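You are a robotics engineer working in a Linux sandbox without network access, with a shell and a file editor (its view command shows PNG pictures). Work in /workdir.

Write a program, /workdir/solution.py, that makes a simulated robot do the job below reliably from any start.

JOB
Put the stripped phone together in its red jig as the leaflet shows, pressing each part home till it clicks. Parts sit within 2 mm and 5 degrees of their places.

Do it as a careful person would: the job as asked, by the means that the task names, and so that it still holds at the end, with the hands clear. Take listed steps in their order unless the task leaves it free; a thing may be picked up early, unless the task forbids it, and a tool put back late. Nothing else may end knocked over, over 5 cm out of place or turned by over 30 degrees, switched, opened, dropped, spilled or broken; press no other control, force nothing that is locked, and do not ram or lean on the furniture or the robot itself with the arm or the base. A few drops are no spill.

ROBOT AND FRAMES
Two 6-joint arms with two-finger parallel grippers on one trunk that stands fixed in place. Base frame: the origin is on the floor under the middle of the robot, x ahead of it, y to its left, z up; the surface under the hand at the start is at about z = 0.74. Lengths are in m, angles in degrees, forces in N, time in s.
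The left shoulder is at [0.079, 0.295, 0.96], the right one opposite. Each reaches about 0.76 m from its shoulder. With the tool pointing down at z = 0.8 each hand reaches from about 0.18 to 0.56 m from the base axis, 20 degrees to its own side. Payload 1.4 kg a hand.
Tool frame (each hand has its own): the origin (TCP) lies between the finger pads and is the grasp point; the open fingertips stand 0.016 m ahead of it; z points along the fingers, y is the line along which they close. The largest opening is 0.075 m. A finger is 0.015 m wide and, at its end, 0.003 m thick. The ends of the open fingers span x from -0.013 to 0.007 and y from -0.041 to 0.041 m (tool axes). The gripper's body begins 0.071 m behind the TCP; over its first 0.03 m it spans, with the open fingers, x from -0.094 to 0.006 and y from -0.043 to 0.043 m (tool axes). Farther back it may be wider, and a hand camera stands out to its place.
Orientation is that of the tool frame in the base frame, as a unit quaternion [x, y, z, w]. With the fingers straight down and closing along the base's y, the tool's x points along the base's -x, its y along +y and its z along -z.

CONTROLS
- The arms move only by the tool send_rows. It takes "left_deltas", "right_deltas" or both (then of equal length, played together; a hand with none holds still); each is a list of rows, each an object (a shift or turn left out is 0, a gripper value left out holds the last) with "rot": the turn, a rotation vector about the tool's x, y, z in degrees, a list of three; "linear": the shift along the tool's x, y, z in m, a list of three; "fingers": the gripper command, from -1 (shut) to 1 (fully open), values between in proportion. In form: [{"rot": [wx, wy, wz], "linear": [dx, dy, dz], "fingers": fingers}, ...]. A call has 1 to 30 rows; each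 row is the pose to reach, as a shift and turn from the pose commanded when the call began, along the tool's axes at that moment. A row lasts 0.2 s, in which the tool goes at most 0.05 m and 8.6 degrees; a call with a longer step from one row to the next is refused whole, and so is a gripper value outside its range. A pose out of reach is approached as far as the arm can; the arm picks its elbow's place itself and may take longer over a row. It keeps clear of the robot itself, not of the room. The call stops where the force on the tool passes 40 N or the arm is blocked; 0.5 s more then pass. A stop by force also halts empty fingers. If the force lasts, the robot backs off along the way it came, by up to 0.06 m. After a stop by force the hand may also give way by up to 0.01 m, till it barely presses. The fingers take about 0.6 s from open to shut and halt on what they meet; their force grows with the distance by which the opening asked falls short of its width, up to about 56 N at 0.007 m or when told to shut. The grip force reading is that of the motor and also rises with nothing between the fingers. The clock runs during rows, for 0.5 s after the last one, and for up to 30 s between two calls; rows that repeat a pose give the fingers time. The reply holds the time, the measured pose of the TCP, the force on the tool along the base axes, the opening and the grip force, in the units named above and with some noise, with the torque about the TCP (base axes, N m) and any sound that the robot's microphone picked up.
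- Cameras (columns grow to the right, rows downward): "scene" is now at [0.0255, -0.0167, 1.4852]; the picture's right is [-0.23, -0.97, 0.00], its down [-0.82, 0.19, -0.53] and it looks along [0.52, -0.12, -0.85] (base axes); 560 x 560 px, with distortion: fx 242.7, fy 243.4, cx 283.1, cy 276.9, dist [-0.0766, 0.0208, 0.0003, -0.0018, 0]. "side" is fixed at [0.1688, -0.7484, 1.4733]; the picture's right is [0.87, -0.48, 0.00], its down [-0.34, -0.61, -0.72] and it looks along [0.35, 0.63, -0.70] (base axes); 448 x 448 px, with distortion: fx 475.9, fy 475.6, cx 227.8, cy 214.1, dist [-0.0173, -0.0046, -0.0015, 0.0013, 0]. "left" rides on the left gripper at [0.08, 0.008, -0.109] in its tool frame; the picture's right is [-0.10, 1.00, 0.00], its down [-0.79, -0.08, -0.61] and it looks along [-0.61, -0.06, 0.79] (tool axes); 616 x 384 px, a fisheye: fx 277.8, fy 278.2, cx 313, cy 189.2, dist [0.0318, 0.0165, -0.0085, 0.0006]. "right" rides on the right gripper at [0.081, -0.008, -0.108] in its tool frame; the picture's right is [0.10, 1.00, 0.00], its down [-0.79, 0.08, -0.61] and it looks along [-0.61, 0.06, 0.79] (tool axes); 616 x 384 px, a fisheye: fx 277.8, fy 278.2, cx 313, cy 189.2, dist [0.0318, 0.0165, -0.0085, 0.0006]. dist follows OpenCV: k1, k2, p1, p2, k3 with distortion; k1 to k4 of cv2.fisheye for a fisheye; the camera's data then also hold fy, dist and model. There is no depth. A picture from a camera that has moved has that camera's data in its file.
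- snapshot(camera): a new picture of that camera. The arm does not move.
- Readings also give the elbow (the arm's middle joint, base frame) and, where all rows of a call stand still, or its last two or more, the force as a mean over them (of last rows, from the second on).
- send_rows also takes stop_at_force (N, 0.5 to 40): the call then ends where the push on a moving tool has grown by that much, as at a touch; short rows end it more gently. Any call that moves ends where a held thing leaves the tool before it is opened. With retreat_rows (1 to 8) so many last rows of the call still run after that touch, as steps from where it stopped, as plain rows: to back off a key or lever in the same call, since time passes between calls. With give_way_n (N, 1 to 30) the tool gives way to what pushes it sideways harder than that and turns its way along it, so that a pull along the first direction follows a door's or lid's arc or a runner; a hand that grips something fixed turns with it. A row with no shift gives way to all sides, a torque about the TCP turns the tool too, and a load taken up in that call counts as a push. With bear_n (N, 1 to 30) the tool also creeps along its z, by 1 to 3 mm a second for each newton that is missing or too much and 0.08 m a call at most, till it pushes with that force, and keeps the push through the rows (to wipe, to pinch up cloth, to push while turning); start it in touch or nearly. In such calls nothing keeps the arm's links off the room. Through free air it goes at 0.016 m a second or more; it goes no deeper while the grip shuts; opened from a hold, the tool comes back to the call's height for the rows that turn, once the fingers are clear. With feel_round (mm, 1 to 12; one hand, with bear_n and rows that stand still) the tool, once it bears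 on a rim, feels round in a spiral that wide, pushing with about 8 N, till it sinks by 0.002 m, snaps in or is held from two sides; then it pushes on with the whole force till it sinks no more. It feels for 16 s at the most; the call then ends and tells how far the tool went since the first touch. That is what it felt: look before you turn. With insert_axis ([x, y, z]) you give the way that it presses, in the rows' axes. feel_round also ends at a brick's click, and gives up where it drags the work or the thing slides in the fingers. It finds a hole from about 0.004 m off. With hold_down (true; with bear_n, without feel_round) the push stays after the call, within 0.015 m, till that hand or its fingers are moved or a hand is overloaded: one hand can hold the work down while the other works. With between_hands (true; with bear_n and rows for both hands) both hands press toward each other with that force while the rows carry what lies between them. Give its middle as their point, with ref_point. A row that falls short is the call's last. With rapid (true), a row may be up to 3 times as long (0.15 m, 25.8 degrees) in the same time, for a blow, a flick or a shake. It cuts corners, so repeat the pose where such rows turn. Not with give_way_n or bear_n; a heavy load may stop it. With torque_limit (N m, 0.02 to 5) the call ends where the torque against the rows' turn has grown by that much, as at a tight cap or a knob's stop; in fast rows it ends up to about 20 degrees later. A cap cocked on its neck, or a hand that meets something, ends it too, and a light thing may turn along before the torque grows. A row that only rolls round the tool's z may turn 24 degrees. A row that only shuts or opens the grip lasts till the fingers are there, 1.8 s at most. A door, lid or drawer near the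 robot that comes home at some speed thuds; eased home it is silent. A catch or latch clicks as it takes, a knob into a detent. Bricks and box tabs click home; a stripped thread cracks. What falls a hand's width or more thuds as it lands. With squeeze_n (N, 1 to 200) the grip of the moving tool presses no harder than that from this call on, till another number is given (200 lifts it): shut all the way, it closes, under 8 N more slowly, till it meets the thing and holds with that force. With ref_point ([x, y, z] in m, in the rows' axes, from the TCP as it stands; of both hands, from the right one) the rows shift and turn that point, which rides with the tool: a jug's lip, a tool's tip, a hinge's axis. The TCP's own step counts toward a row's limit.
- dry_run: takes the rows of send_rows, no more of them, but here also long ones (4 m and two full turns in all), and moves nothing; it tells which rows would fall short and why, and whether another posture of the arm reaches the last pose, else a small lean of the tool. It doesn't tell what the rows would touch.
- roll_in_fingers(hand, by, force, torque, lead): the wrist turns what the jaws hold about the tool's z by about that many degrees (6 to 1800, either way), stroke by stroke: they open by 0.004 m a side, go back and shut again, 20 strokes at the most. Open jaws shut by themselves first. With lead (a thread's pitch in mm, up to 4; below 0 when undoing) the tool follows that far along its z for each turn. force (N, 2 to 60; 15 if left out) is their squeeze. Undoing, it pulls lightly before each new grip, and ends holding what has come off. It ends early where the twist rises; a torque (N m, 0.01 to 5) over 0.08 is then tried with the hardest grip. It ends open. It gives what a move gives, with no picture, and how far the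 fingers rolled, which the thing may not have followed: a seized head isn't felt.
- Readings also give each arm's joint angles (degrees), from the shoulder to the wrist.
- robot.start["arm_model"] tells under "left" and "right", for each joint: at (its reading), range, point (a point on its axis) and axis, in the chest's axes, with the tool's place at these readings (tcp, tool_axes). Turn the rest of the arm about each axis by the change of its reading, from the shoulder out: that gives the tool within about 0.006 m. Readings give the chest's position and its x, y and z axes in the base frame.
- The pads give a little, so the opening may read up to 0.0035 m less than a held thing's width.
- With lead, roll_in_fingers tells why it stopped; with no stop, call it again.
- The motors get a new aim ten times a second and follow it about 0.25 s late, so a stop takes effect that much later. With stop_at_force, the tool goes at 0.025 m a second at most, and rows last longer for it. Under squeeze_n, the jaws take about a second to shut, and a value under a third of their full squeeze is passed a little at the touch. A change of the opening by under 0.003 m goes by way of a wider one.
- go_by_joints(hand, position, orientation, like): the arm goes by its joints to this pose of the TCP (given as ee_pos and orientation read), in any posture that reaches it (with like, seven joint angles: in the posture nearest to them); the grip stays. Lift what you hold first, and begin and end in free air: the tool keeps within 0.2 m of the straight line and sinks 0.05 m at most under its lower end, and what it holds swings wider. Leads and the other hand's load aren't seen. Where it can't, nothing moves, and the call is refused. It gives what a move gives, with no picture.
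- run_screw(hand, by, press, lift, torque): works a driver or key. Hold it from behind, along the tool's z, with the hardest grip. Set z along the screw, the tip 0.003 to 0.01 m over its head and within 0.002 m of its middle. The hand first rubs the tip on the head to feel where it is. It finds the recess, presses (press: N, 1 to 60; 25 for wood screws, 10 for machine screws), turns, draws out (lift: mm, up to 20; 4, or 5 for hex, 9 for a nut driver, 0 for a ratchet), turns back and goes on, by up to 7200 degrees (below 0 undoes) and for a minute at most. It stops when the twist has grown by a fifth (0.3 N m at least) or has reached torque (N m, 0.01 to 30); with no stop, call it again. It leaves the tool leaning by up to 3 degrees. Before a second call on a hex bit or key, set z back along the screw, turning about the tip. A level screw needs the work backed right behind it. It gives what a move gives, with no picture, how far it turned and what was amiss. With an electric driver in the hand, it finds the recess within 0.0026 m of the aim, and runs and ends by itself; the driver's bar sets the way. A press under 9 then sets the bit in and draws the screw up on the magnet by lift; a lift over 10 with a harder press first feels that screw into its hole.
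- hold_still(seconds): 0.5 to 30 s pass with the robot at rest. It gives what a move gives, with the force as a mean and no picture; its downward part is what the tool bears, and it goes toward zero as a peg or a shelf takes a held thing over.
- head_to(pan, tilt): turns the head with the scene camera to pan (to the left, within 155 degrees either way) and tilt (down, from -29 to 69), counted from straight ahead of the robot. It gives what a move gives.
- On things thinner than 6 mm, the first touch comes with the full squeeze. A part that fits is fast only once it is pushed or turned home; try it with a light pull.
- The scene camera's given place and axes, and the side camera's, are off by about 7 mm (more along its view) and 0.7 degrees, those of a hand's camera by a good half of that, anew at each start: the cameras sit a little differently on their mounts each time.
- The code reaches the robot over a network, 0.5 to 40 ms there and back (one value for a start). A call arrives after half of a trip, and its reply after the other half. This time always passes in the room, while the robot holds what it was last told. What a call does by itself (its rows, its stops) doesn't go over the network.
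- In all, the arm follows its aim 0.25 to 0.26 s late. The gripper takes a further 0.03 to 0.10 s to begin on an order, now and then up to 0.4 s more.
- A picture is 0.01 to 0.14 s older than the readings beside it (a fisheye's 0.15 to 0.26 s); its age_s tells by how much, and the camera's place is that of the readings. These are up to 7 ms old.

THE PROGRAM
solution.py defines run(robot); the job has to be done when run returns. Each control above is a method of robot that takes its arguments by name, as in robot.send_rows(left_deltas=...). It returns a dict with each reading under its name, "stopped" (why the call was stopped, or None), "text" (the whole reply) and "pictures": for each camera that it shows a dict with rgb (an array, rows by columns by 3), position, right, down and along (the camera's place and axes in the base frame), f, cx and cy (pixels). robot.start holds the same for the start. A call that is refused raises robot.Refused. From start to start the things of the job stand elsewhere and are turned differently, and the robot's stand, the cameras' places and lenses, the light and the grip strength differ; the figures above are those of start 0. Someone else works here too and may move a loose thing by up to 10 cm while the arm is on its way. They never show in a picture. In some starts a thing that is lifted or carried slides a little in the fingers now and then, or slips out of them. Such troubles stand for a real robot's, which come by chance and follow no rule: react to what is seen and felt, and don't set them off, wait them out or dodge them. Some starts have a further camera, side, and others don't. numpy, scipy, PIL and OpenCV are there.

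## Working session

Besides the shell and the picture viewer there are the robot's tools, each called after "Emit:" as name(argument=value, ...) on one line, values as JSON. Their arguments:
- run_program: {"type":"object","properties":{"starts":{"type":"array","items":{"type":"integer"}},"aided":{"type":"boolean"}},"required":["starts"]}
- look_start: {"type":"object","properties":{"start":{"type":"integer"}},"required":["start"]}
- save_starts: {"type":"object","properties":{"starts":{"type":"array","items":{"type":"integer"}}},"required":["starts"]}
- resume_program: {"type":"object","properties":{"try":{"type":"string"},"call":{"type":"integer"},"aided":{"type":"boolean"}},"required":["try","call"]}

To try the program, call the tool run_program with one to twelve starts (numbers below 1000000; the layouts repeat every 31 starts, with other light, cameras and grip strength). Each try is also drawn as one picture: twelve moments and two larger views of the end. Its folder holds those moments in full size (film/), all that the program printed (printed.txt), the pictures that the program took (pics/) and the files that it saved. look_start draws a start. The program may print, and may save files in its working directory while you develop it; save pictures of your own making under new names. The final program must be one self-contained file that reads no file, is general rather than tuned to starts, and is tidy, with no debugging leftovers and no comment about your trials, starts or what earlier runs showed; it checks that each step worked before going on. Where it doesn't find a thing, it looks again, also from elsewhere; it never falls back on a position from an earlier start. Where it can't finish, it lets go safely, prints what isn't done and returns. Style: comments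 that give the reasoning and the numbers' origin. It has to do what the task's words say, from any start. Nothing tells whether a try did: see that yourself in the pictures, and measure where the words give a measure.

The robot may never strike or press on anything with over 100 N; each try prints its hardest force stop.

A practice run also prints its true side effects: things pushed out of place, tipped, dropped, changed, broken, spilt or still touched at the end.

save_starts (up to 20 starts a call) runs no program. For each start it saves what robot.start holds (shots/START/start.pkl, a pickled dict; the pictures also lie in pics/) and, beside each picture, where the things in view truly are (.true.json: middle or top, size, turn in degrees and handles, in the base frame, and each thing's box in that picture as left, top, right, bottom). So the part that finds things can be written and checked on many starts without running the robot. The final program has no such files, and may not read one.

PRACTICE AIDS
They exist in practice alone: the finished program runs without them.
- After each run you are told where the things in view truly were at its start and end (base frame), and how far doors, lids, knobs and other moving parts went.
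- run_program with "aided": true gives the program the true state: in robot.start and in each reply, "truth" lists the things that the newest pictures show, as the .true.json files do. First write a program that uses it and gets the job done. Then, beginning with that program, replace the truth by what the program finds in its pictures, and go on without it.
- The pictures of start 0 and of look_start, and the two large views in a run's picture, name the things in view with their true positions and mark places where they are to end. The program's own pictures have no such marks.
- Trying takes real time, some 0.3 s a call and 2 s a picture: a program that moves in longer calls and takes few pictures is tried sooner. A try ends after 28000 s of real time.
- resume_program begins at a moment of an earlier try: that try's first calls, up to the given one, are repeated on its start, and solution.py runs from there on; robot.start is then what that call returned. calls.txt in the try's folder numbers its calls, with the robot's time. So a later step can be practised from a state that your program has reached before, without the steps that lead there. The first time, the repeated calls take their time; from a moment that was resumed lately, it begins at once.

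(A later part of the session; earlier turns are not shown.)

```bash
cd /workdir; wc -l src/*; cat src/h_job.py
```

```text
  102 src/a_geo.py
  277 src/b_view.py
   56 src/c_fingers.py
  165 src/d_things.py
   79 src/e_plate.py
  154 src/f_arm.py
  235 src/g_hand.py
  864 src/h_job.py
 1932 total
# ---------------------------------------------------------------- the job

# Where a hand is out of the head camera's view, and where it is out of the other hand's way.
ASIDE = {"left": pose(upright(45), (215, 480, 950)), "right": pose(upright(-45), (215, -480, 950))}
WAITING = {"left": pose(upright(0), (330, 330, 835)), "right": pose(upright(0), (330, -330, 835))}
CARRY = 40.0                    # the tips' height on the way: twice that of the tallest part on its post
SQUEEZE = 20.0                  # just over a third of the full squeeze, below which the jaws overshoot
BACKWARD, FORWARD = -38, 66     # the leans at which the gripper's body nears the bench, and the wrist its stop


def level(T, z):
    return flat(T[0, 3], T[1, 3], z, yaw_of(T))


def is_level(T):
    return T[2, 2] > np.cos(DEG)


def offset(P, S):
    """How far P lies from S along the axes of S, and how far it is turned."""
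    return unstep(inv(S) @ P)[[0, 1, 5]]


def gap(plate, T, points):
    """How far the nearest of the points lies outside the plate at T; below 0 if inside."""
    return (abs(carry(inv(T), points)[..., :2]) - plate.size / 2).max(-1).min()


def rim(thing, T):
    return carry(T, along_edges(at_height(outline(*thing.size), 0), 12))


def rest_of(part):
    return LARGE if part in LARGE_PARTS else SMALL


def faces_up(grip, lean):
    """How far the top of an upset part points upward once the hand has taken on this lean."""
    return (upright(0, lean) @ (inv(grip.tool) @ grip.part.attitude)[:3, :3])[2, 2]


class Places(UserDict):
    """Poses that are kept relative to the fixed jig, since the reckoning's frame shifts as it learns."""

    def __init__(self, reckoning):
        super().__init__()
        self.reckoning = reckoning

    def __setitem__(self, thing, T):
        self.data[thing] = inv(self.reckoning.place(JIG.name)) @ T

    def __getitem__(self, thing):
        T = self.data[thing]
        return self.reckoning.place(JIG.name) @ T


class Job:
    def __init__(self, robot):
        self.robot, self.reckoning, self.sounds = robot, Reckoning(), []
        self.left, self.right = self.hands = [Hand(robot, name, self.reckoning, self.sounds) for name in FOOT]
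        self.beside = {SMALL: self.left, LARGE: self.right, JIG: self.right}
        self.lies = Places(self.reckoning)      # where the parts lie that have left their posts
        self.borrowed = Places(self.reckoning)  # where the rests stood before they were pulled nearer
        self.shape = {}         # whether a part lies right way up, on its back or on an edge
        self.fitted = []
        self.heard = 0          # how many of the sounds came before the present part was taken up
        self.laid_with = {}     # the grip with which each part was laid in
        self.higher = {}        # by how much each part is gripped higher, to keep off the rim of its pocket
        self.misses = []        # the parts and headings of the grips that have failed
        self.not_at = []        # the parts and places at which they were looked for in vain
        self.dropped = None     # a part that has fallen and is yet to be looked for
        self.trail = []         # where the present part has been, or seemed to be, since it was last taken up
        self.in_vain = {}       # how often each part has been offered to its seat in vain since it last fell
        self.lays = Counter()   # how often each part has been laid in

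    # ------------------------------------------------------------ what is where

    def place(self, plate):
        return self.reckoning.place(plate.name)

    def seat(self, part):
        return self.place(JIG) @ part.seat

    def where(self, part):
        return self.lies.get(part, self.place(rest_of(part)) @ part.slot)

    def clicks(self):
        """How many parts are home, going by the sounds."""
        return self.sounds.count("snap") - self.sounds.count("pop")

    def snapped(self):
        return self.sounds[self.heard:][-1:] == ["snap"]

    def ground(self, points, but):
        """The height of whatever stands at each of these points, leaving out one part."""
        blocks = [(p.size, self.place(p), p.top) for p in (JIG, SMALL, LARGE)]
        blocks.append((PANEL.size, self.place(JIG), CHASSIS))
        for p in ORDER:
            blocks += [(p.post.size, self.place(rest_of(p)) @ post, 0) for post in p.posts]
            if p != but and not (p is FRAME and p in self.fitted):
                blocks.append((p.size, self.where(p), p.top))
        z = np.full(len(points), TABLE)
        for size, T, top in blocks:
            xy = (points[:, :2] - T[:2, 3]) @ np.linalg.inv(T[:2, :2]).T
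            z = np.where((abs(xy) < size / 2).all(1), np.maximum(z, xy @ T[2, :2] + T[2, 3] + top), z)
        return z

    def settled(self, part, T):
        """The pose in which the part comes to lie if it is let go at T: with its middle as low as can be."""
        for P in (shifted(self.seat(part), z=PROUD), self.place(rest_of(part)) @ part.slot):
            if norm((T - P)[:2, 3]) < 5:
                return level(T, P[2, 3])
        xy = grid(part.size - 3, 2.5)
        z = self.ground(carry(level(T, 0), at_height(xy, 0)), part)
        # Slopes have a price, so that it stays level unless it overhangs by more than 2.5 mm.
        *both_ways, middle = linprog([2.5] * 4 + [1], -np.c_[xy, -xy, np.ones(len(xy))], -z).x
        a, b = np.subtract(both_ways[:2], both_ways[2:])
        if np.hypot(a, b) > 0.7:
            # From so steep a lean it slides off.
            return level(T, z.min())
        return level(T, middle) @ step([0, 0, 0, np.arctan(b) / DEG, -np.arctan(a) / DEG, 0])

    def blocked(self, grip, room=10):
        """How high over the part's underside the fingers, opened with so much room, meet something."""
        points = [(x, side * (grip.width / 2 + y), z) for z, near, far, thick in np.linspace(*TIP, 5)
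                  for x in np.linspace(near, far, 5) for y in np.linspace(2, room / 2 + thick, 3) for side in (-1, 1)]
        points = carry(grip.at(self.where(grip.part)), points)
        return (self.ground(points, grip.part) - points[:, 2]).max()

    def too_low(self, T, part):
        """By how much the bulk of a far leaning hand at T comes too low."""
        points = carry(T, BULK)
        return (self.ground(points, part) - points[:, 2]).max() + 3

    def as_now(self, plate):
        """The plate without the parts that have left it."""
        left = [p for p in ORDER if rest_of(p) is plate and (p not in self.lies or self.on_post(p))]
        return plate if plate is JIG else rest(plate.name, plate.size, left)

    def overview(self, plates):
        """Finds plates with the head camera, with the arms out of its way."""
        for hand in self.hands:
            hand.reset(ASIDE[hand.name])
        # A rest matches less well the emptier it is.
        for pan, enough in ((None, 0.34), (0, 0.32), (-25, 0.3), (25, 0.28)):
            if pan is not None:
                self.robot.head_to(pan=pan, tilt=55)
            view = View(self.robot.snapshot(camera="scene")["pictures"]["scene"])
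            bench = inv(view.told) @ flat(500, -150, TABLE)
            colour, free = view.from_above(bench, 170, 5)
            view.grey = np.median(colour[free], 0)
            for plate in list(plates):
                if plate.name in self.reckoning.slot:
                    T, score = next(search(view, self.as_now(plate), inv(view.told) @ self.place(plate), 220, 40))
                else:
                    T, score = next(search(view, plate, bench, 450))
                note("overview", plate.name, (view.told @ T)[:2, 3], yaw_of(view.told @ T), score)
                if score > enough:
                    self.reckoning.put(plate.name, view.told @ T, (12, 2))
                    plates = [p for p in plates if p is not plate]
            if not plates:
                return
        raise Setback(f"the {plates[0].name} isn't to be seen")

    def approach(self, plate):
        """Takes a closer look at a plate that the head camera has found to within 30 mm."""
        hand = self.beside[plate]
        self.use(hand)
        hand.arrive(self.over(hand, self.place(plate)[:3, 3], 110), 110, opening=75)
        view = hand.look()
        # From afar, a plate's ends are hard to tell apart.
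        T = inv(hand.camera()) @ self.place(plate)
        found = [next(search(view, self.as_now(plate), T @ flat(0, 0, 0, yaw), 55, 10)) for yaw in (0, 90, 180, 270)]
        best = np.argmax([score for _, score in found])
        note("turns", plate.name, np.array([score for _, score in found]), offset(found[best][0], T))
        if best:
            self.reckoning.put(plate.name, self.place(plate) @ flat(0, 0, 0, 90 * best), (12, 2))
        hand.sight(view, plate, found[best][0])
        hand.arrive(self.over(hand, self.place(plate)[:3, 3], 60), 60)
        if plate not in self.look(hand).plates:
            raise Setback(f"the {plate.name} isn't where it seemed")

    def survey(self):
        """Finds the plates, and lets each arm learn its errors from them."""
        self.reckoning.forget()
        self.overview([JIG, SMALL, LARGE])
        for plate, hand in self.beside.items():
            self.approach(plate)
            if plate is not LARGE:
                # Between the jig and the small rest, both arms see both.
                hand.arrive(self.over(hand, (self.place(JIG) + self.place(SMALL))[:3, 3] / 2, 90), 60)
                self.look(hand)

    def find_again(self, plate):
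        """Looks for a rest from afar and from close by; says whether it has been moved."""
        before = self.place(plate)
        self.overview([plate])
        self.approach(plate)
        return abs(offset(self.place(plate), before)).max() > 12

    def over(self, hand, point, height, side=0):
        """A pose from which the hand's camera sees a point well: as far out as the arm allows.

        With a side given, 1 or -1, the wrist may roll that way, which takes the camera 170 mm farther.
        """
        foot = FOOT[hand.name][:2]
        out = point[:2] - foot
        heading = np.arctan2(out[1], out[0]) / DEG
        if side and norm(out) > 440:
            R = upright(heading + 90 * side)
            return tip_at(R, np.r_[foot + out * min(1, 485 / norm(out)) - 30 * R[:2, 0], TABLE + height])
        far = np.clip(norm(out) + 30, 280, 440)
        R = upright(heading, np.clip((norm(out) - far) / 8, 0, 20))
        return tip_at(R, np.r_[foot + out / norm(out) * far, TABLE + height])

    def look(self, hand, view=None):
        """A picture from the hand; the plates in it tell where the hand truly is."""
        view, tip = view or hand.look(), hand.tip()
        near = sorted((JIG, SMALL, LARGE), key=lambda p: gap(p, self.place(p), tip))
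        view.plates = [p for p in near if gap(p, self.place(p), tip) < 70 + tip[2] - TABLE and hand.sight(view, p)]
        note("look", self.robot.n, hand.name, [p.name for p in view.plates], "innov", hand.tip() - tip)
        return view

    def matches(self, camera, view, part, P, reach, turns):
        """Where the part matches the picture near P, and how well; the best first."""
        for T, score in search(view, part, inv(camera) @ P, reach, turns):
            T, eye = camera @ T, camera[:3, 3]
            for _ in range(2):
                # The height that it is taken to lie at shifts it along the line of sight.
                top, rise = carry(T, (0, 0, part.top)), self.settled(part, T)[2, 3] - T[2, 3]
                T = shifted(T, *(top - eye) * rise / (top[2] - eye[2]))
            yield self.settled(part, T), score

    def locate(self, hand, view, part, half):
        """Finds the part near where it is thought to lie."""
        camera, before = hand.camera(), self.where(part)
        P, score = next(self.matches(camera, view, part, before, half, 10 + half / 2))
        note("locate", part.name, round(score, 2), offset(P, before))
        # The farther from its expected place, the better the match has to be.
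        if score < np.interp(norm(offset(P, before)[:2]), (3, 10), (0.18, 0.3)):
            # A part that leans on something may match only from afar. If it was found here again, it is here.
            if score > 0.08 and self.doubts(part, before):
                return before
            raise Lost(f"the {part.name} isn't there")
        spread = [2, 2, 0.1, 0.2, 0.2, 4] if is_level(P) else [3, 3, 2, 5, 5, 5]
        T = P if part.upset else camera @ fit_faces(view, part.faces, part.paints, inv(camera) @ P, spread)[0]
        self.lies[part] = level(T, P[2, 3]) if is_level(P) else T
        note("   fit", offset(self.lies[part], before), round(self.lies[part][2, 3] - TABLE, 1), "tilt", np.arccos([P[2, 2] - 1e-9, T[2, 2] - 1e-9]) / DEG, tr(self.robot, part, self))
        return self.lies[part]

    def doubts(self, part, P):
        """How often the part, lying so, has been looked for in vain at P."""
        return sum(p is part and norm((P - T)[:2, 3]) < 6 for p, T in self.not_at)

    def hide_others(self, camera, view, part):
        """Leaves out of a picture what might be mistaken for the part, or for its edges."""
        for other in ORDER:
            if other != part and (other not in self.fitted or other.radius < 15):
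                view.hide(carry(inv(camera) @ self.where(other), np.vstack(other.faces)), 1)
            if part.radius < 15 and other.radius < 15:
                post = inv(camera) @ self.place(SMALL) @ other.slot
                view.hide(carry(post, at_height(outline(*other.post.size), REST - POSTS, -2)), 1)
        walls = [(p.size, self.place(p), 0, p.top) for p in (JIG, SMALL, LARGE)]
        if part not in (FRAME, PANEL):
            walls.append((PANEL.size, self.place(JIG), JIG.top, CHASSIS))
        for size, T, low, high in walls:
            for k in range(4):
                view.hide(carry(inv(camera) @ T, at_height(outline(*size)[[k - 1, k]], low, high)), 1)

    def strays(self, camera, view, part):
        """How the part might lie, also on its back or an edge, where something unexpected shows beside its trail."""
        scene = [(JIG, self.place(JIG)), (ON_JIG, self.place(JIG))]
        scene += [(rest(p.name, p.size, []), self.place(p)) for p in (SMALL, LARGE)]
        scene += [(p.post, self.place(rest_of(p)) @ post) for p in ORDER for post in p.posts]
        scene += [(p, self.where(p)) for p in ORDER if p != part]
        odd = unexpected(view, [(thing, inv(camera) @ T) for thing, T in scene])
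        count, blobs = cv2.connectedComponents(cv2.dilate(odd, np.ones((3, 3))))
        found = []
        for blob in ((blobs == k) & (odd > 0) for k in range(1, count)):
            ray = camera[:3, :3] @ view.rays()[blob].mean(0)
< truncated lines 291-579 >
...t(self.stance(grip), point), CHASSIS + 10, opening=min(75, grip.width + 12))
        return self.look(self.right)

    def press(self, grip):
        """Presses on the part with the shut fingertips, harder and harder, till something clicks."""
        hand, part, heard = self.right, grip.part, len(self.sounds)
        top = part.top if part.radius > 10 else part.height
        T = tip_at(self.stance(grip), carry(self.where(part) @ part.push, (0, 0, top)))
        hand.arrive(shifted(T, z=11), opening=0)
        if part.push[0, 3]:
            self.look(hand)
        hand.arrive(T, press=2)
        note("touch", (hand.tool() - T)[:3, 3], hand.force, "lean", round(np.arccos(-T[2, 2]) / DEG))
        # A part that lies right goes in with 2 to 4 N, a large one with up to 9 N.
        for last, force in ((2, 4), (4, 6), (6, 9), (9, 13))[:2 if part.radius < 20 else 4]:
            if "snap" in self.sounds[heard:]:
                break
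            hand.send([hand.q + hand.lag + hand.load((0, 0, -f)) for f in np.linspace(last, force, 3)[1:]])
            note("press", force, (hand.tool() - T)[:3, 3], hand.force)
        hand.send(hand.rise(20))

    def pull(self, plate, target):
        """Slides a rest over the bench by a free post."""
        hand, post, slot = self.beside[plate], HANDLE[plate].post, HANDLE[plate].slot
        grip = self.choose(hand, post, "xy", [T @ slot for T in (self.place(plate), target)])
        if grip is None:
            raise Setback(f"the {plate.name} is out of reach")
        self.use(hand)
        hand.arrive(grip.at(self.place(plate) @ slot, 16), CARRY, opening=grip.width + 20)
        self.reckoning.loosen(plate.name)
        if plate not in self.look(hand).plates:
            self.find_again(plate)
            return
        start = self.place(plate)
        hand.arrive(grip.at(start @ slot, -5))
        hand.grip(0, 7, squeeze_n=40)
        note("handle", grip, hand.opening)
        if abs(hand.opening - grip.width) < 4:
            hold, way = inv(start) @ hand.tool(), unstep(inv(start) @ target)
            path = [hand.joints(start @ step(t * way) @ hold) for t in np.linspace(0, 1, int(norm(way) / 5) + 3)]
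            lead = hand.STICK * np.clip(np.gradient(path, axis=0) / 0.15, -1, 1)
            try:
                hand.send(list(path + 0.6 * lead + hand.load((0, 0, -2))) + path[-1:])
            finally:
                self.reckoning.put(plate.name, hand.tool() @ inv(hold), (8, 3))
            note("pulled", offset(self.place(plate), target), hand.force, hand.opening)
        hand.grip(grip.width + 16, 3)
        hand.arrive(grip.at(self.place(plate) @ slot, 40))
        self.look(hand)
        note("rest at", offset(self.place(plate), target))

    def find_phone(self):
        """Where the phone lies, going by its grey rim on the red jig."""
        hand = self.right
        self.use(hand)
        hand.arrive(self.over(hand, self.place(JIG)[:3, 3], 60, 1), 60, opening=75)
        view = self.look(hand)
        T, prior = inv(hand.camera()) @ self.place(JIG), np.diag(np.square([10, 10, 0.3, 0.5, 0.5, 8]))
        fits = [fit_plate(view, PHONE, T, prior, T @ flat(x, y, 0)) for x, y in product((0, -12, 12), repeat=2)]
        note("phone", [f and f[2] for f in fits])
        return level(hand.camera() @ max(filter(None, fits), key=lambda fit: fit[2], default=[T])[0], TABLE)

    def reseat_phone(self, part):
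        """If the phone rides on the jig's rails, lifts it back, together with the part that lies loose on it."""
        hand = self.right
        for _ in range(4):
            P, jig = self.find_phone(), self.place(JIG)
            # In its place it seems up to 0.7 mm off.
            if norm(rim(PHONE, P) - rim(PHONE, jig), axis=1).max() < 1.2:
                return
            # The rails leave 20 mm free at each end.
            grip = max((Grip(PHONE, *how) for how in product((0, 180), (0, -8, -16), (57, -57))),
                       key=lambda grip: min(leeway(inverse("right", grip.at(P, 30))), 12))
            hand.arrive(grip.at(P, 30), CARRY, opening=75)
            hand.arrive(grip.at(P, JIG.top), press=2)
            hand.grip(grip.width - 5, 7, press=2, squeeze_n=SQUEEZE)
            note("phone grip", grip, hand.opening)
            if hand.squeezes() and abs(hand.opening - grip.width) < 3:
                for k in range(5):
                    hand.arrive(grip.at(jig, JIG.top + 5))
                    if norm((hand.tool() - grip.at(jig))[:2, 3]) < 0.7 + 0.1 * k:
                        break
                self.lies[part] = jig @ inv(P) @ self.where(part)
            hand.grip(75, 3)

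    def too_far(self, part, P, spare):
        """Whether the part at P could be taken only with a nearly straight arm, which is unsteady."""
        if part in LARGE_PARTS:
            return not self.seating_grip(part, P, least=spare)
        return min(norm(P[:2, 3] - foot[:2]) for foot in FOOT.values()) > 555

    def bring_nearer(self, part):
        """Pulls the part's rest just so far that all that is left on it is well within reach, if it can."""
        plate = rest_of(part)
        start, foot = self.place(plate), FOOT[self.beside[plate].name]
        left = [p for p in self.to_do() if rest_of(p) is plate]

        def will_do(T):
            swept = np.vstack([rim(plate, start @ step(t * unstep(inv(start) @ T))) for t in (0.25, 0.5, 1)])
            clear = min(15, gap(JIG, self.place(JIG), rim(plate, start)))
            return (max(norm((T @ p.slot)[:2, 3] - foot[:2]) for p in left) < 505
                    and gap(JIG, self.place(JIG), swept) >= clear
                    and gap(plate, T, rim(JIG, self.place(JIG))) > 0)
        for x, y, yaw in sorted(product(range(0, -241, -10), range(-60, 61, 20), (0, -10, 10, -20, 20)), key=norm):
            T = shifted(start, x, y) @ flat(0, 0, 0, yaw)
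            if will_do(T) and not self.too_far(part, T @ part.slot, 16):
                note("pull by", x, y, yaw)
                self.borrowed.setdefault(plate, start)
                self.lies.pop(part, None)
                self.pull(plate, T)
                return True
        return False

    # ------------------------------------------------------------ the steps

    def take_to_seat(self, part):
        """Brings the part one stage nearer to its seat."""
        P = self.where(part)
        if (self.on_post(part) and HANDLE[rest_of(part)] in self.fitted and self.too_far(part, P, 8)
                and self.bring_nearer(part)):
            return

        def as_usual(grip):
            # The small parts are taken flush with the tips, as only level ground allows.
            if part in self.laid_with and norm((P - self.seat(part))[:2, 3]) < 5:
                return True
            height = self.blocked(grip)
            return height < 1 and (height > -1 or part in LARGE_PARTS and self.on_post(part))
        grip = is_level(P) and not part.upset and self.seating_grip(part, P, fit=as_usual)
        note("stage", part.name, P[:3, 3], yaw_of(P), grip)
        if grip:
            if self.pick(self.right, grip):
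                self.lay_in()
            return
        hand, grip, least = self.turning_grip(part, P) or self.any_grip(part, P)
        note("relay", hand.name, grip)
        if self.pick(hand, grip, least):
            lean = max(BACKWARD, FORWARD, key=lambda lean: faces_up(grip, lean))
            if part.upset and faces_up(grip, lean) > 0.1:
                self.tip_over(hand, lean)
            else:
                self.set_down(hand)

    def turning_grip(self, part, P):
        """A grip that leans so far back that an upset part can be turned past its edge; None if there is no room."""
        for grip in (Grip(part, heading, BACKWARD) for heading in (0, 180, 90, -90) if part.upset):
            if (grip.width < 65 and faces_up(grip, FORWARD) > 0.1 and self.blocked(grip) < 1
                    and self.too_low(grip.at(P), part) < 0 and leeway(inverse("right", grip.at(P))) > 5):
                return self.right, grip, 0

    def any_grip(self, part, P):
        """A hand and a grip with which the part can be taken at all, and the least leeway that they have."""
        hands = sorted(self.hands, key=lambda hand: norm(FOOT[hand.name] - P[:3, 3]))
        across = "x" if part.on_edge else "y" if part.size[0] > 70 else "xy"
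        for most, least, hand in product((1, 2.5, 5, 30), (0, -25), hands):
            grip = self.choose(hand, part, across, [P], least, lambda grip: self.blocked(grip) < most)
            if grip:
                return hand, grip, least
        raise Lost(f"the {part.name} is out of reach")

    def lies_right(self, grip, within):
        """Whether the part lies near enough to its seat to be pressed. A click doesn't straighten it."""
        part = grip.part
        miss = offset(self.locate(self.right, self.inspect(grip), part, 8), self.seat(part))
        note("lies", miss)
        most = min(3.6, 2 / part.radius / DEG)
        if part is FRAME and self.lays[part] < 5:
            # From farther off the frame catches on the chassis' ribs; it clicks all the same, but pops out later.
            within, most = 1.2 + 0.2 * self.lays[part], 0.8 + 0.1 * self.lays[part]
        return norm(miss[:2]) < within and abs(miss[2]) < most

    def press_home(self, part):
        """Presses the part, if it lies at its seat, till it clicks; says whether it has."""
        if part.upset or part not in self.laid_with or norm(offset(self.where(part), self.seat(part))[:2]) > 8:
            return False
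        for first in (True, False):
            if self.snapped():
                break
            # A gentle press does no harm, so the first is tried even if the part seems rather far off.
            if not self.lies_right(self.laid_with[part], 2.6 if first or "snap" in self.sounds[self.heard:] else 1.4):
                return False
            self.press(self.laid_with[part])
            if part in self.in_vain and first:
                self.in_vain[part] += 1
        note("HOME?", self.sounds[self.heard:], tr(self.robot, part, self))
        return "snap" in self.sounds[self.heard:]

    def mend(self):
        """A pop tells that a part has come out, but not which: those on top are pressed again."""
        last = self.fitted[-1]
        on_top = [p for i, p in enumerate(self.fitted)
                  if all(gap(q, q.seat, (p.seat @ p.push)[:3, 3]) > 0 for q in self.fitted[i + 1:])]
        for part in sorted(on_top, key=lambda p: (p is last, gap(last, last.seat, rim(p, p.seat)))):
            if self.clicks() >= len(self.fitted):
                return
            note("mend", part.name)
            grip = self.laid_with[part]
            askew = not self.lies_right(grip, 4)
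            if askew and (part is FRAME or norm(offset(self.where(part), self.seat(part))[:2]) > 4):
                self.fitted.remove(part)
                return
            self.lies[part] = self.seat(part)
            self.press(grip)

    def recover(self):
        """After a setback: whatever is still held is laid down, and the hands go clear."""
        # A stop sets the commanded poses of both hands to where they stand.
        self.left.stopped = self.right.stopped = self.left.stopped or self.right.stopped
        for hand in self.hands:
            if hand.held and not self.holds(hand) and not self.snapped():
                self.dropped = hand.held[0].part
                self.trail = list(np.linspace(self.where(self.dropped)[:2, 3], hand.tip()[:2], 30))
            if hand.held and (self.snapped() or not self.holds(hand)):
                self.let_go(hand, 10)
            if hand.stopped:
                hand.start_afresh()
            if hand.held:
                part = hand.held[0].part.right_way_up
                self.set_down(hand)
                self.hunt(part)
        if self.dropped:
            part, self.dropped = self.dropped.right_way_up, None
            self.shape[part], self.in_vain[part] = part, 0
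            self.hunt(part)

    def fit(self, part):
        """Takes the part a stage farther; says whether it is home."""
        shape = self.shape.get(part, part)
        try:
            if not self.press_home(shape):
                # Some parts look the same from both sides. One that has fallen and won't click is on its back.
                if self.in_vain.get(part, 0) >= (2 if part.upsets else 4) and not shape.upset:
                    shape = self.shape[part] = part.on_back
                # The frame and the panel hide the phone's rim.
                if part in self.laid_with and part is not FRAME and FRAME not in self.fitted:
                    self.reseat_phone(part)
                self.take_to_seat(shape)
                return False
        except Lost:
            self.not_at.append((shape, self.where(part)))
            self.hunt(part)
            raise
        self.lies[part], self.trail = self.seat(part), []
        self.in_vain.pop(part, None)
        self.fitted = [p for p in ORDER if p is part or p in self.fitted]
        return True

    def put_back(self, plate):
        if abs(offset(self.place(plate), self.borrowed[plate])).max() < 20:
            return True
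        self.pull(plate, self.borrowed[plate])
        return False

    def leave(self):
        for hand in self.hands:
            self.park(hand)

    def attempt(self, tries, action, *things):
        """Repeats an action as long as it meets a setback or says False; says whether it got through."""
        for _ in range(tries):
            try:
                self.recover()
                if action(*things) is not False:
                    return True
            except (Setback, self.robot.Refused, np.linalg.LinAlgError) as trouble:
                print(f"Setback: {trouble}.")
        return False

    def to_do(self):
        return [part for part in ORDER if part not in self.fitted]

    def assemble(self):
        # Each part covers or holds earlier ones, so work ends at the first that won't go in.
        for _ in range(len(ORDER) + 5):
            self.heard = len(self.sounds)
            note("=====", [p.name for p in self.to_do()[:1]], self.robot.n, self.robot.last["clock"], self.clicks())
            if not self.to_do() or not self.attempt(30, self.fit, self.to_do()[0]):
                return
            self.attempt(2, self.mend)


def run(robot):
    job = Job(robot)
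    if job.attempt(3, job.survey):
        job.assemble()
    for plate in job.borrowed:
        if not job.attempt(5, job.put_back, plate):
            print(f"Not done: the {plate.name} isn't back in its place.")
    if not job.attempt(3, job.leave):
        print("Not done: the hands aren't clear.")
    if job.to_do():
        print("Not fitted:", ", ".join(part.name for part in job.to_do()))
    elif job.clicks() < len(ORDER):
        print("Not sure: a part popped out and wasn't heard to go home again.")
    else:
        print("All parts have clicked home.")
```

```bash
cd /workdir; sed -n 288,582p src/h_job.py
```

```text
            rated = []
            for shape in (part, *part.upsets):
                for P, score in islice(self.matches(camera, view, shape, self.settled(shape, spot),
                                                    4 + 0.7 * part.radius, 180), 2):
                    cover = view.cover(carry(inv(camera) @ P, np.vstack(shape.faces))) * view.free > 0
                    # A true match mostly shares over half of its pixels with the patch, a false one hardly any.
                    rated.append((shape, P, score * min(3 * np.sum(cover & blob) / np.sum(cover | blob), 1.4)))
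            note("stray", blob.sum(), [("U" if not s.upset else "E" if s.on_edge else "B") + "%.2f" % v for s, _, v in rated])
            # A plain back fits many things, above all a small one, so it must fit far better than the top does.
            trust = 0.55 if part.radius < 30 else 0.78
            yield max(rated, key=lambda match: match[2] * (trust if match[0].upset else 1))

    def candidates(self, camera, view, part, around):
        """The likeliest shapes and poses of the part, beside its trail or within 130 mm of a place, with scores."""
        yield part, *next(self.matches(camera, view, part, self.where(part), 15, 25))
        yield from self.strays(camera, view, part)
        self.hide_others(camera, view, part)
        for P, _ in islice(self.matches(camera, view, part, around, 130, 180), 4):
            yield part, *next(self.matches(camera, view, part, P, 6, 18))

    def hunt(self, part):
        """Looks for a part that has fallen, or been moved with or without its rest."""
        if self.on_post(part) and self.find_again(rest_of(part)):
            self.lies.pop(part, None)
            return
        self.trail.append(self.where(part)[:2, 3])
        best, most = (part, self.where(part)), 0.2
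        # Beyond the rests stand other people's things, so the hands look there from this side.
        low, high = (300, self.place(LARGE)[1, 3] - 90, 0), (600, self.place(SMALL)[1, 3] + 90, np.inf)
        for k, (along, x, y) in enumerate(((1, 0, 0), (0.6, 60, 0), (0.3, -70, 0), (1, 0, 120), (1, 0, -120),
                                           (1, -70, 140), (1, -70, -140))):
            around = flat(*self.trail[int(along * (len(self.trail) - 1))] + (x, y), TABLE + 6)
            hand = min(self.hands, key=lambda hand: norm(FOOT[hand.name] - around[:3, 3]))
            self.use(hand)
            side = (-1) ** (k + len(self.not_at))
            hand.arrive(self.over(hand, np.clip(around[:3, 3], low, high), 70, side), 60, opening=75)
            view = self.look(hand)
            for shape, P, score in self.candidates(hand.camera(), view, part, around):
                # It mostly lies close to its trail, seldom over 110 mm away or where it wasn't before.
                score *= np.interp(norm(self.trail - P[:2, 3], axis=1).min(), (15, 40, 110, 220), (1.15, 1, 1, 0.75))
                score *= 0.65 ** self.doubts(shape, P)
                note("hunt", "U" if not shape.upset else "E" if shape.on_edge else "B", P[:3, 3], round(yaw_of(P)), round(np.arccos(P[2, 2] - 1e-9) / DEG), score, tr(self.robot, part, self))
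                if score > most:
                    best, most = (shape, P), score
            # The part itself mostly scores over 0.5, other things seldom over 0.45.
            if most > 0.62 - 0.04 * k + 0.2 * best[0].upset:
                break
        self.shape[part], self.lies[part] = best

    # ------------------------------------------------------------ handling

    def use(self, hand):
        """Sends the other hand out of this one's way."""
        for other in self.hands:
            if other is not hand:
                self.park(other)

    def park(self, hand):
        if norm((WAITING[hand.name] - hand.tool())[:3, 3]) > 30 and hand.tip()[2] < TABLE + 160:
            path = hand.rise(max(TABLE + 60 - hand.tip()[2], 1))
            hand.send(path + hand.swing(path[-1], hand.joints(WAITING[hand.name])))

    def choose(self, hand, part, across, poses, least=0, fit=lambda grip: True):
        """The most upright grip that the arm can take with the part at each of these poses,
        at the last with the least leeway given."""
        def worth(grip):
            room = [min(leeway(inverse(hand.name, grip.at(T, h))) for h in (0, 25)) for T in poses]
            if room[-1] < least or min(room[:-1], default=0) < 0:
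                return -np.inf
            return (min(*room, 16) - 0.2 * abs(grip.lean) - 0.1 * abs(grip.along)
                    - 4 * self.misses.count((part, grip.heading)))
        ranked = sorted(((worth(grip), grip) for grip in grips(part, across)), key=lambda pair: -pair[0])
        return next((grip for value, grip in ranked if value > -np.inf and fit(grip)), None)

    def sees_end(self, grip, height=4.0):
        """Whether one of the jig's ends is in sight with the part held over its seat."""
        view, hand = View(self.right.picture), self.right
        jig = hand.in_camera @ inv(grip.at(grip.part.seat, height))
        hide_gripper(view, hand.in_camera, grip.width)
        view.hide(carry(jig @ shifted(grip.part.seat, z=height), np.vstack(grip.part.faces)), 2)
        points = [[(side * x, y, JIG.top) for side in (-1, 1) for y in range(-48, 49, 3)] for x in (86, 97)]
        return view.sample(view.project(carry(jig, points)))[1].all(0).sum() >= 8

    def seating_grip(self, part, *poses, least=0, fit=lambda grip: True):
        return self.choose(self.right, part, part.across, [self.seat(part), *poses], least,
                           lambda grip: fit(grip) and self.sees_end(grip))

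    def pick(self, hand, grip, least=0):
        """Takes the part from where it lies; says False if it lies too differently for this grip."""
        part, before, self.heard = grip.part, self.where(grip.part), len(self.sounds)
        in_phone = gap(PANEL, self.place(JIG), before[:3, 3]) < 0
        self.use(hand)
        around = self.ground(carry(before, at_height(grid(part.size + 60, 5), 0)), part).max()
        room = 9 if in_phone or self.blocked(grip, 16) > 1 else 16
        hand.arrive(grip.at(before, max(16, around + 9 - before[2, 3])), CARRY, opening=min(75, grip.width + room))
        if gap(rest_of(part), self.place(rest_of(part)), before[:3, 3]) < 0:
            self.reckoning.loosen(rest_of(part).name)
        try:
            P = self.locate(hand, self.look(hand), part, 8 if in_phone or self.trail else 25)
        except Lost:
            self.misses.append((part, grip.heading))
            raise
        if abs(unstep(inv(before) @ P)).max() > 12 or leeway(inverse(hand.name, grip.at(P))) < least - 4:
            return False
        # On a post, and over the phone's pocket walls, the tips go by sight. On the bench, and beside
        # the flex on the battery, they go down till they touch what the part lies on.
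        by_sight = self.on_post(part) or in_phone and part != FLEX
        tips = part.tips if self.on_post(part) else max(part.tips, min(0.8, part.top - 1.1)) if by_sight else 0.0
        touch = 0.0 if by_sight else 2.0
        T = grip.at(P, tips + in_phone * self.higher.get(part, 0))

        def near(more):
            miss = unstep(inv(T) @ hand.tool())
            note("pick miss", miss, hand.force)
            return norm(miss[:2]) < 1.6 + more and abs(miss[2]) < (0.5 if in_phone else 0.9) + more + touch
        for k in range(10 if by_sight else 3):
            hand.arrive(T, press=touch)
            if near(0.1 * k):
                if by_sight:
                    hand.relax()
                if near(0.1 * k + 0.4):
                    break
        if (hand.tool() - T)[2, 3] < part.top + 2.5:
            # Shutting farther than needed for the squeeze would only make a miss worse.
            hand.grip(grip.width - 5, 7, press=touch, squeeze_n=SQUEEZE)
        note("closed", hand.opening, hand.reply[hand.name + "_grasp_force"], unstep(inv(T) @ hand.tool()))
        # A small part reads about 0.7 mm narrower than it is, and the rim of its pocket 2 mm wider than that.
        too_wide = hand.opening - grip.width > (0.5 if in_phone and part.radius < 30 else 1.5)
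        if too_wide or not hand.squeezes() or hand.opening < grip.width - 3:
            on_rim = in_phone and too_wide and hand.squeezes()
            hand.grip(min(75, grip.width + 9), 3)
            # Lifted by that rim, the phone would leave the jig.
            self.higher[part] = np.clip(self.higher.get(part, 0) + (0.8 if on_rim else -0.5), 0, 2.5)
            if on_rim and self.higher[part] < 2.5:
                return False
            self.misses.append((part, grip.heading))
            # After every second miss, it is in doubt whether the part is there at all.
            raise (Setback if sum(p == part for p, _ in self.misses) % 2 else Lost)(
                f"the fingers missed the {part.name}")
        # The jaws have centred the part and turned it square to themselves; to hold it, they reach under its top.
        x, _, z = (flat(0, 0, 0, -grip.heading) @ inv(P) @ hand.tool() @ inv(grip.tool))[:3, 3]
        z = 0 if touch else min(z, part.top - 0.7)
        hand.held = grip, inv(Grip(part, grip.heading, grip.lean, grip.along + x).at(np.eye(4), z))
        self.trail = []
        return True

    def on_post(self, part):
        P = self.where(part)
        return is_level(P) and abs(P[2, 3] - TABLE - POSTS) < 0.1 and gap(JIG, self.place(JIG), P[:3, 3]) > 0

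    def holds(self, hand):
        return hand.squeezes() and abs(hand.opening - hand.held[0].width) < 3.5

    def check_hold(self, hand):
        if not self.holds(hand):
            raise Setback(f"the {hand.held[0].part.name} slipped")

    def let_go(self, hand, room, press=0.0):
        grip, held = hand.held
        self.lies[grip.part], hand.held = self.settled(grip.part, hand.tool() @ held), None
        hand.grip(min(75, grip.width + room), 2, press=press)

    def free_spot(self, part, *uses):
        """The best pose for a part on the bare bench; each use is a hand and its pose in the part's frame."""
        nearest = -75 if uses[0][0] is self.left else -200    # the left arm must stay clear of the right
        others = [(p, self.place(p)) for p in (JIG, SMALL, LARGE)]
        others += [(p, P) for p, P in self.lies.items() if p != part and p not in self.fitted]

        def worth(T):
            clear = min(gap(p, P, T[:3, 3]) for p, P in others) - part.radius
            room = min(leeway(inverse(hand.name, T @ tool)) for hand, tool in uses)
            last = T @ uses[-1][1]
            if part.upset and room > 0:
                room -= max(self.too_low(last, part), 0)
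            return (min(clear, 45) + 2 * min(room, 20) - 0.05 * abs(wrap(yaw_of(last) - 180))
                    - 0.03 * norm(T[:3, 3] - self.place(JIG)[:3, 3]))
        spot = max((flat(x, y, TABLE, yaw) for x in (310, 340, 370) for y in range(nearest, 101, 25)
                    for yaw in range(-180, 180, 15)), key=worth)
        note("spot", spot[:2, 3], yaw_of(spot), worth(spot))
        return spot

    def set_down(self, hand):
        """Lays the held part on the bare bench, where and how the right hand can best take it."""
        grip, held = hand.held
        second = Grip(grip.part, 0, BACKWARD) if grip.part.upset else self.seating_grip(grip.part)
        spot = self.free_spot(grip.part, (hand, inv(held)), (self.right, second.tool))
        tips = carry(inv(held), TIP_END)[2]
        hand.arrive(shifted(spot, z=max(-tips, 0)) @ inv(held), CARRY, press=2)
        self.check_hold(hand)
        # If the part bears the push, and not the tips, a finger would slide down its edge and flip it.
        self.let_go(hand, 14, press=1.0 if tips < 0.5 or grip.part.tips < 0 else 0.0)

    def tip_over(self, hand, lean):
        """Leans the hand till the top of an upset part points upward, and lets it topple onto the bare bench."""
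        part = hand.held[0].part
        tool = tip_at(upright(0, lean), (0, 0, max(part.radius + 3, 50 * (lean > 0))))
        T = self.free_spot(part, (hand, tool)) @ tool
        hand.arrive(shifted(T, z=max(self.too_low(T, part), 0)), 70)
        self.check_hold(hand)
        note("tip over", lean, faces_up(hand.held[0], lean), hand.tip(), hand.force, tr(self.robot, part, self))
        self.let_go(hand, 14)
        self.dropped = part

    def hover(self, part, tips):
        """How high over its seat a part, with the tips so far under it, is clear of rims and neighbours."""
        tops = [p.seat[2, 3] + p.height for p in self.fitted if gap(part, part.seat, rim(p, p.seat)) < 4]
        return max(PROUD + 2, max(tops + [CHASSIS + 0.8]) + 1.2 + max(tips, 0) - part.seat[2, 3])

    def measure_hold(self, view, grip, held):
        """The held part's pose in the tool's frame. It may have slid along the jaws, but hardly else."""
        part, T = grip.part, self.right.in_camera @ held
        along = np.array([1.0, 0.0] if grip.heading % 180 == 0 else [0.0, 1.0])
        found, score = next(search(view, part, T, 0.6 + 12 * along, 0, shown=0.15))
        note("held search", score, offset(found, T))
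        if score < 0.1:
            self.in_vain[part] = self.in_vain.get(part, -1) + 1
            raise Setback(f"the {part.name} doesn't sit right in the fingers")
        # The outline tells much about a large part, but a small one's is mixed up with shadows.
        free = (part.radius / 55) ** 2
        spread = np.r_[0.15 + free * along, 0.15 + free / 2, 0.15 + free * along[::-1], 0.5]
        T = fit_faces(view, part.faces, part.paints, T @ flat(*along * offset(found, T)[:2], 0), spread)[0]
        note("in hand", unstep(inv(self.right.in_camera @ held) @ T), self.right.opening)
        slid = unstep(inv(self.right.in_camera @ held) @ T)
        # Edges behind a small part can feign a slide of up to 3 mm, so that much counts only half.
        return held @ step(slid * (np.interp(norm(slid[:2]), (3.3, 5), (0.5, 1)) if part.radius < 30 else 1))

    def lay_in(self):
        """Brings the part in the right hand over its seat, and lets it go just above."""
        hand = self.right
        grip, as_taken = hand.held
        part, held = grip.part, as_taken
        self.laid_with[part] = grip
        self.lays[part] += 1
        height = self.hover(part, -carry(inv(held), TIP_END)[2])

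        def near(within):
            miss = unstep(inv(self.seat(part)) @ hand.tool() @ held)
            note("   miss", miss, hand.force, tr(self.robot, part, self) if within == 0.9 + 0.1 * look else "")
            return (norm(miss[:2]) + abs(miss[5]) * DEG * part.radius / 2 < within
                    and abs(miss[2] - height) < 2 * within and not hand.touches())
        hand.arrive(shifted(self.seat(part), z=height + 3) @ inv(held), CARRY)
        # Should the part snap in while it is held, lifting it would pull the phone out of the jig.
        for look in range(5):
            if self.snapped():
                break
            self.check_hold(hand)
            view = hand.look()
            held = self.measure_hold(view, grip, as_taken)
            hand.held = grip, held
            view.hide(carry(hand.in_camera @ held, np.vstack(part.faces)), 2)
            if JIG not in self.look(hand, view).plates:
                raise Setback("the jig isn't in sight")
            if near(0.9 + 0.1 * look):
                break
            # Friction allows no small corrections, so the hand comes down afresh till it is near enough.
            for k in range(12):
                hand.arrive(shifted(self.seat(part), z=height) @ inv(held))
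                if self.snapped() or near(0.65 + 0.05 * k):
                    break
                height += 0.3 * hand.touches()
            hand.relax()
        self.let_go(hand, 7)
        note("opened", unstep(inv(self.seat(part)) @ hand.tool() @ held))
        hand.send(hand.rise(20))

    def stance(self, grip):
        """Tool axes for pressing. Leaning tips would tip a small part, so the hand stands as upright
        as it can; with the wrist rolled sideways it reaches 50 mm farther."""
        point = shifted(self.seat(grip.part) @ grip.part.push, z=25)[:3, 3]
        out = point - FOOT["right"]
        heading = np.arctan2(out[1], out[0]) / DEG
        own = wrap(yaw_of(self.seat(grip.part)) + grip.heading - heading)
        for lean, roll in product(range(40), (own, np.copysign(95, own))):
            R = upright(heading, lean) @ turn(2, -roll)
            if leeway(inverse("right", tip_at(R, point))) > 10:
                return R
        raise Setback(f"the {grip.part.name}'s seat is out of reach")

    def inspect(self, grip):
        """A picture of the part at its seat, from the stance in which it is pressed."""
        point = carry(self.seat(grip.part), (0, 0, grip.part.height + 10))
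        self.right.arrive(tip_at(self.stance(grip), point), CHASSIS + 10, opening=min(75, grip.width + 12))
        return self.look(self.right)

    def press(self, grip):
        """Presses on the part with the shut fingertips, harder and harder, till something clicks."""
        hand, part, heard = self.right, grip.part, len(self.sounds)
        top = part.top if part.radius > 10 else part.height
        T = tip_at(self.stance(grip), carry(self.where(part) @ part.push, (0, 0, top)))
        hand.arrive(shifted(T, z=11), opening=0)
        if part.push[0, 3]:
            self.look(hand)
        hand.arrive(T, press=2)
        note("touch", (hand.tool() - T)[:3, 3], hand.force, "lean", round(np.arccos(-T[2, 2]) / DEG))
        # A part that lies right goes in with 2 to 4 N, a large one with up to 9 N.
```

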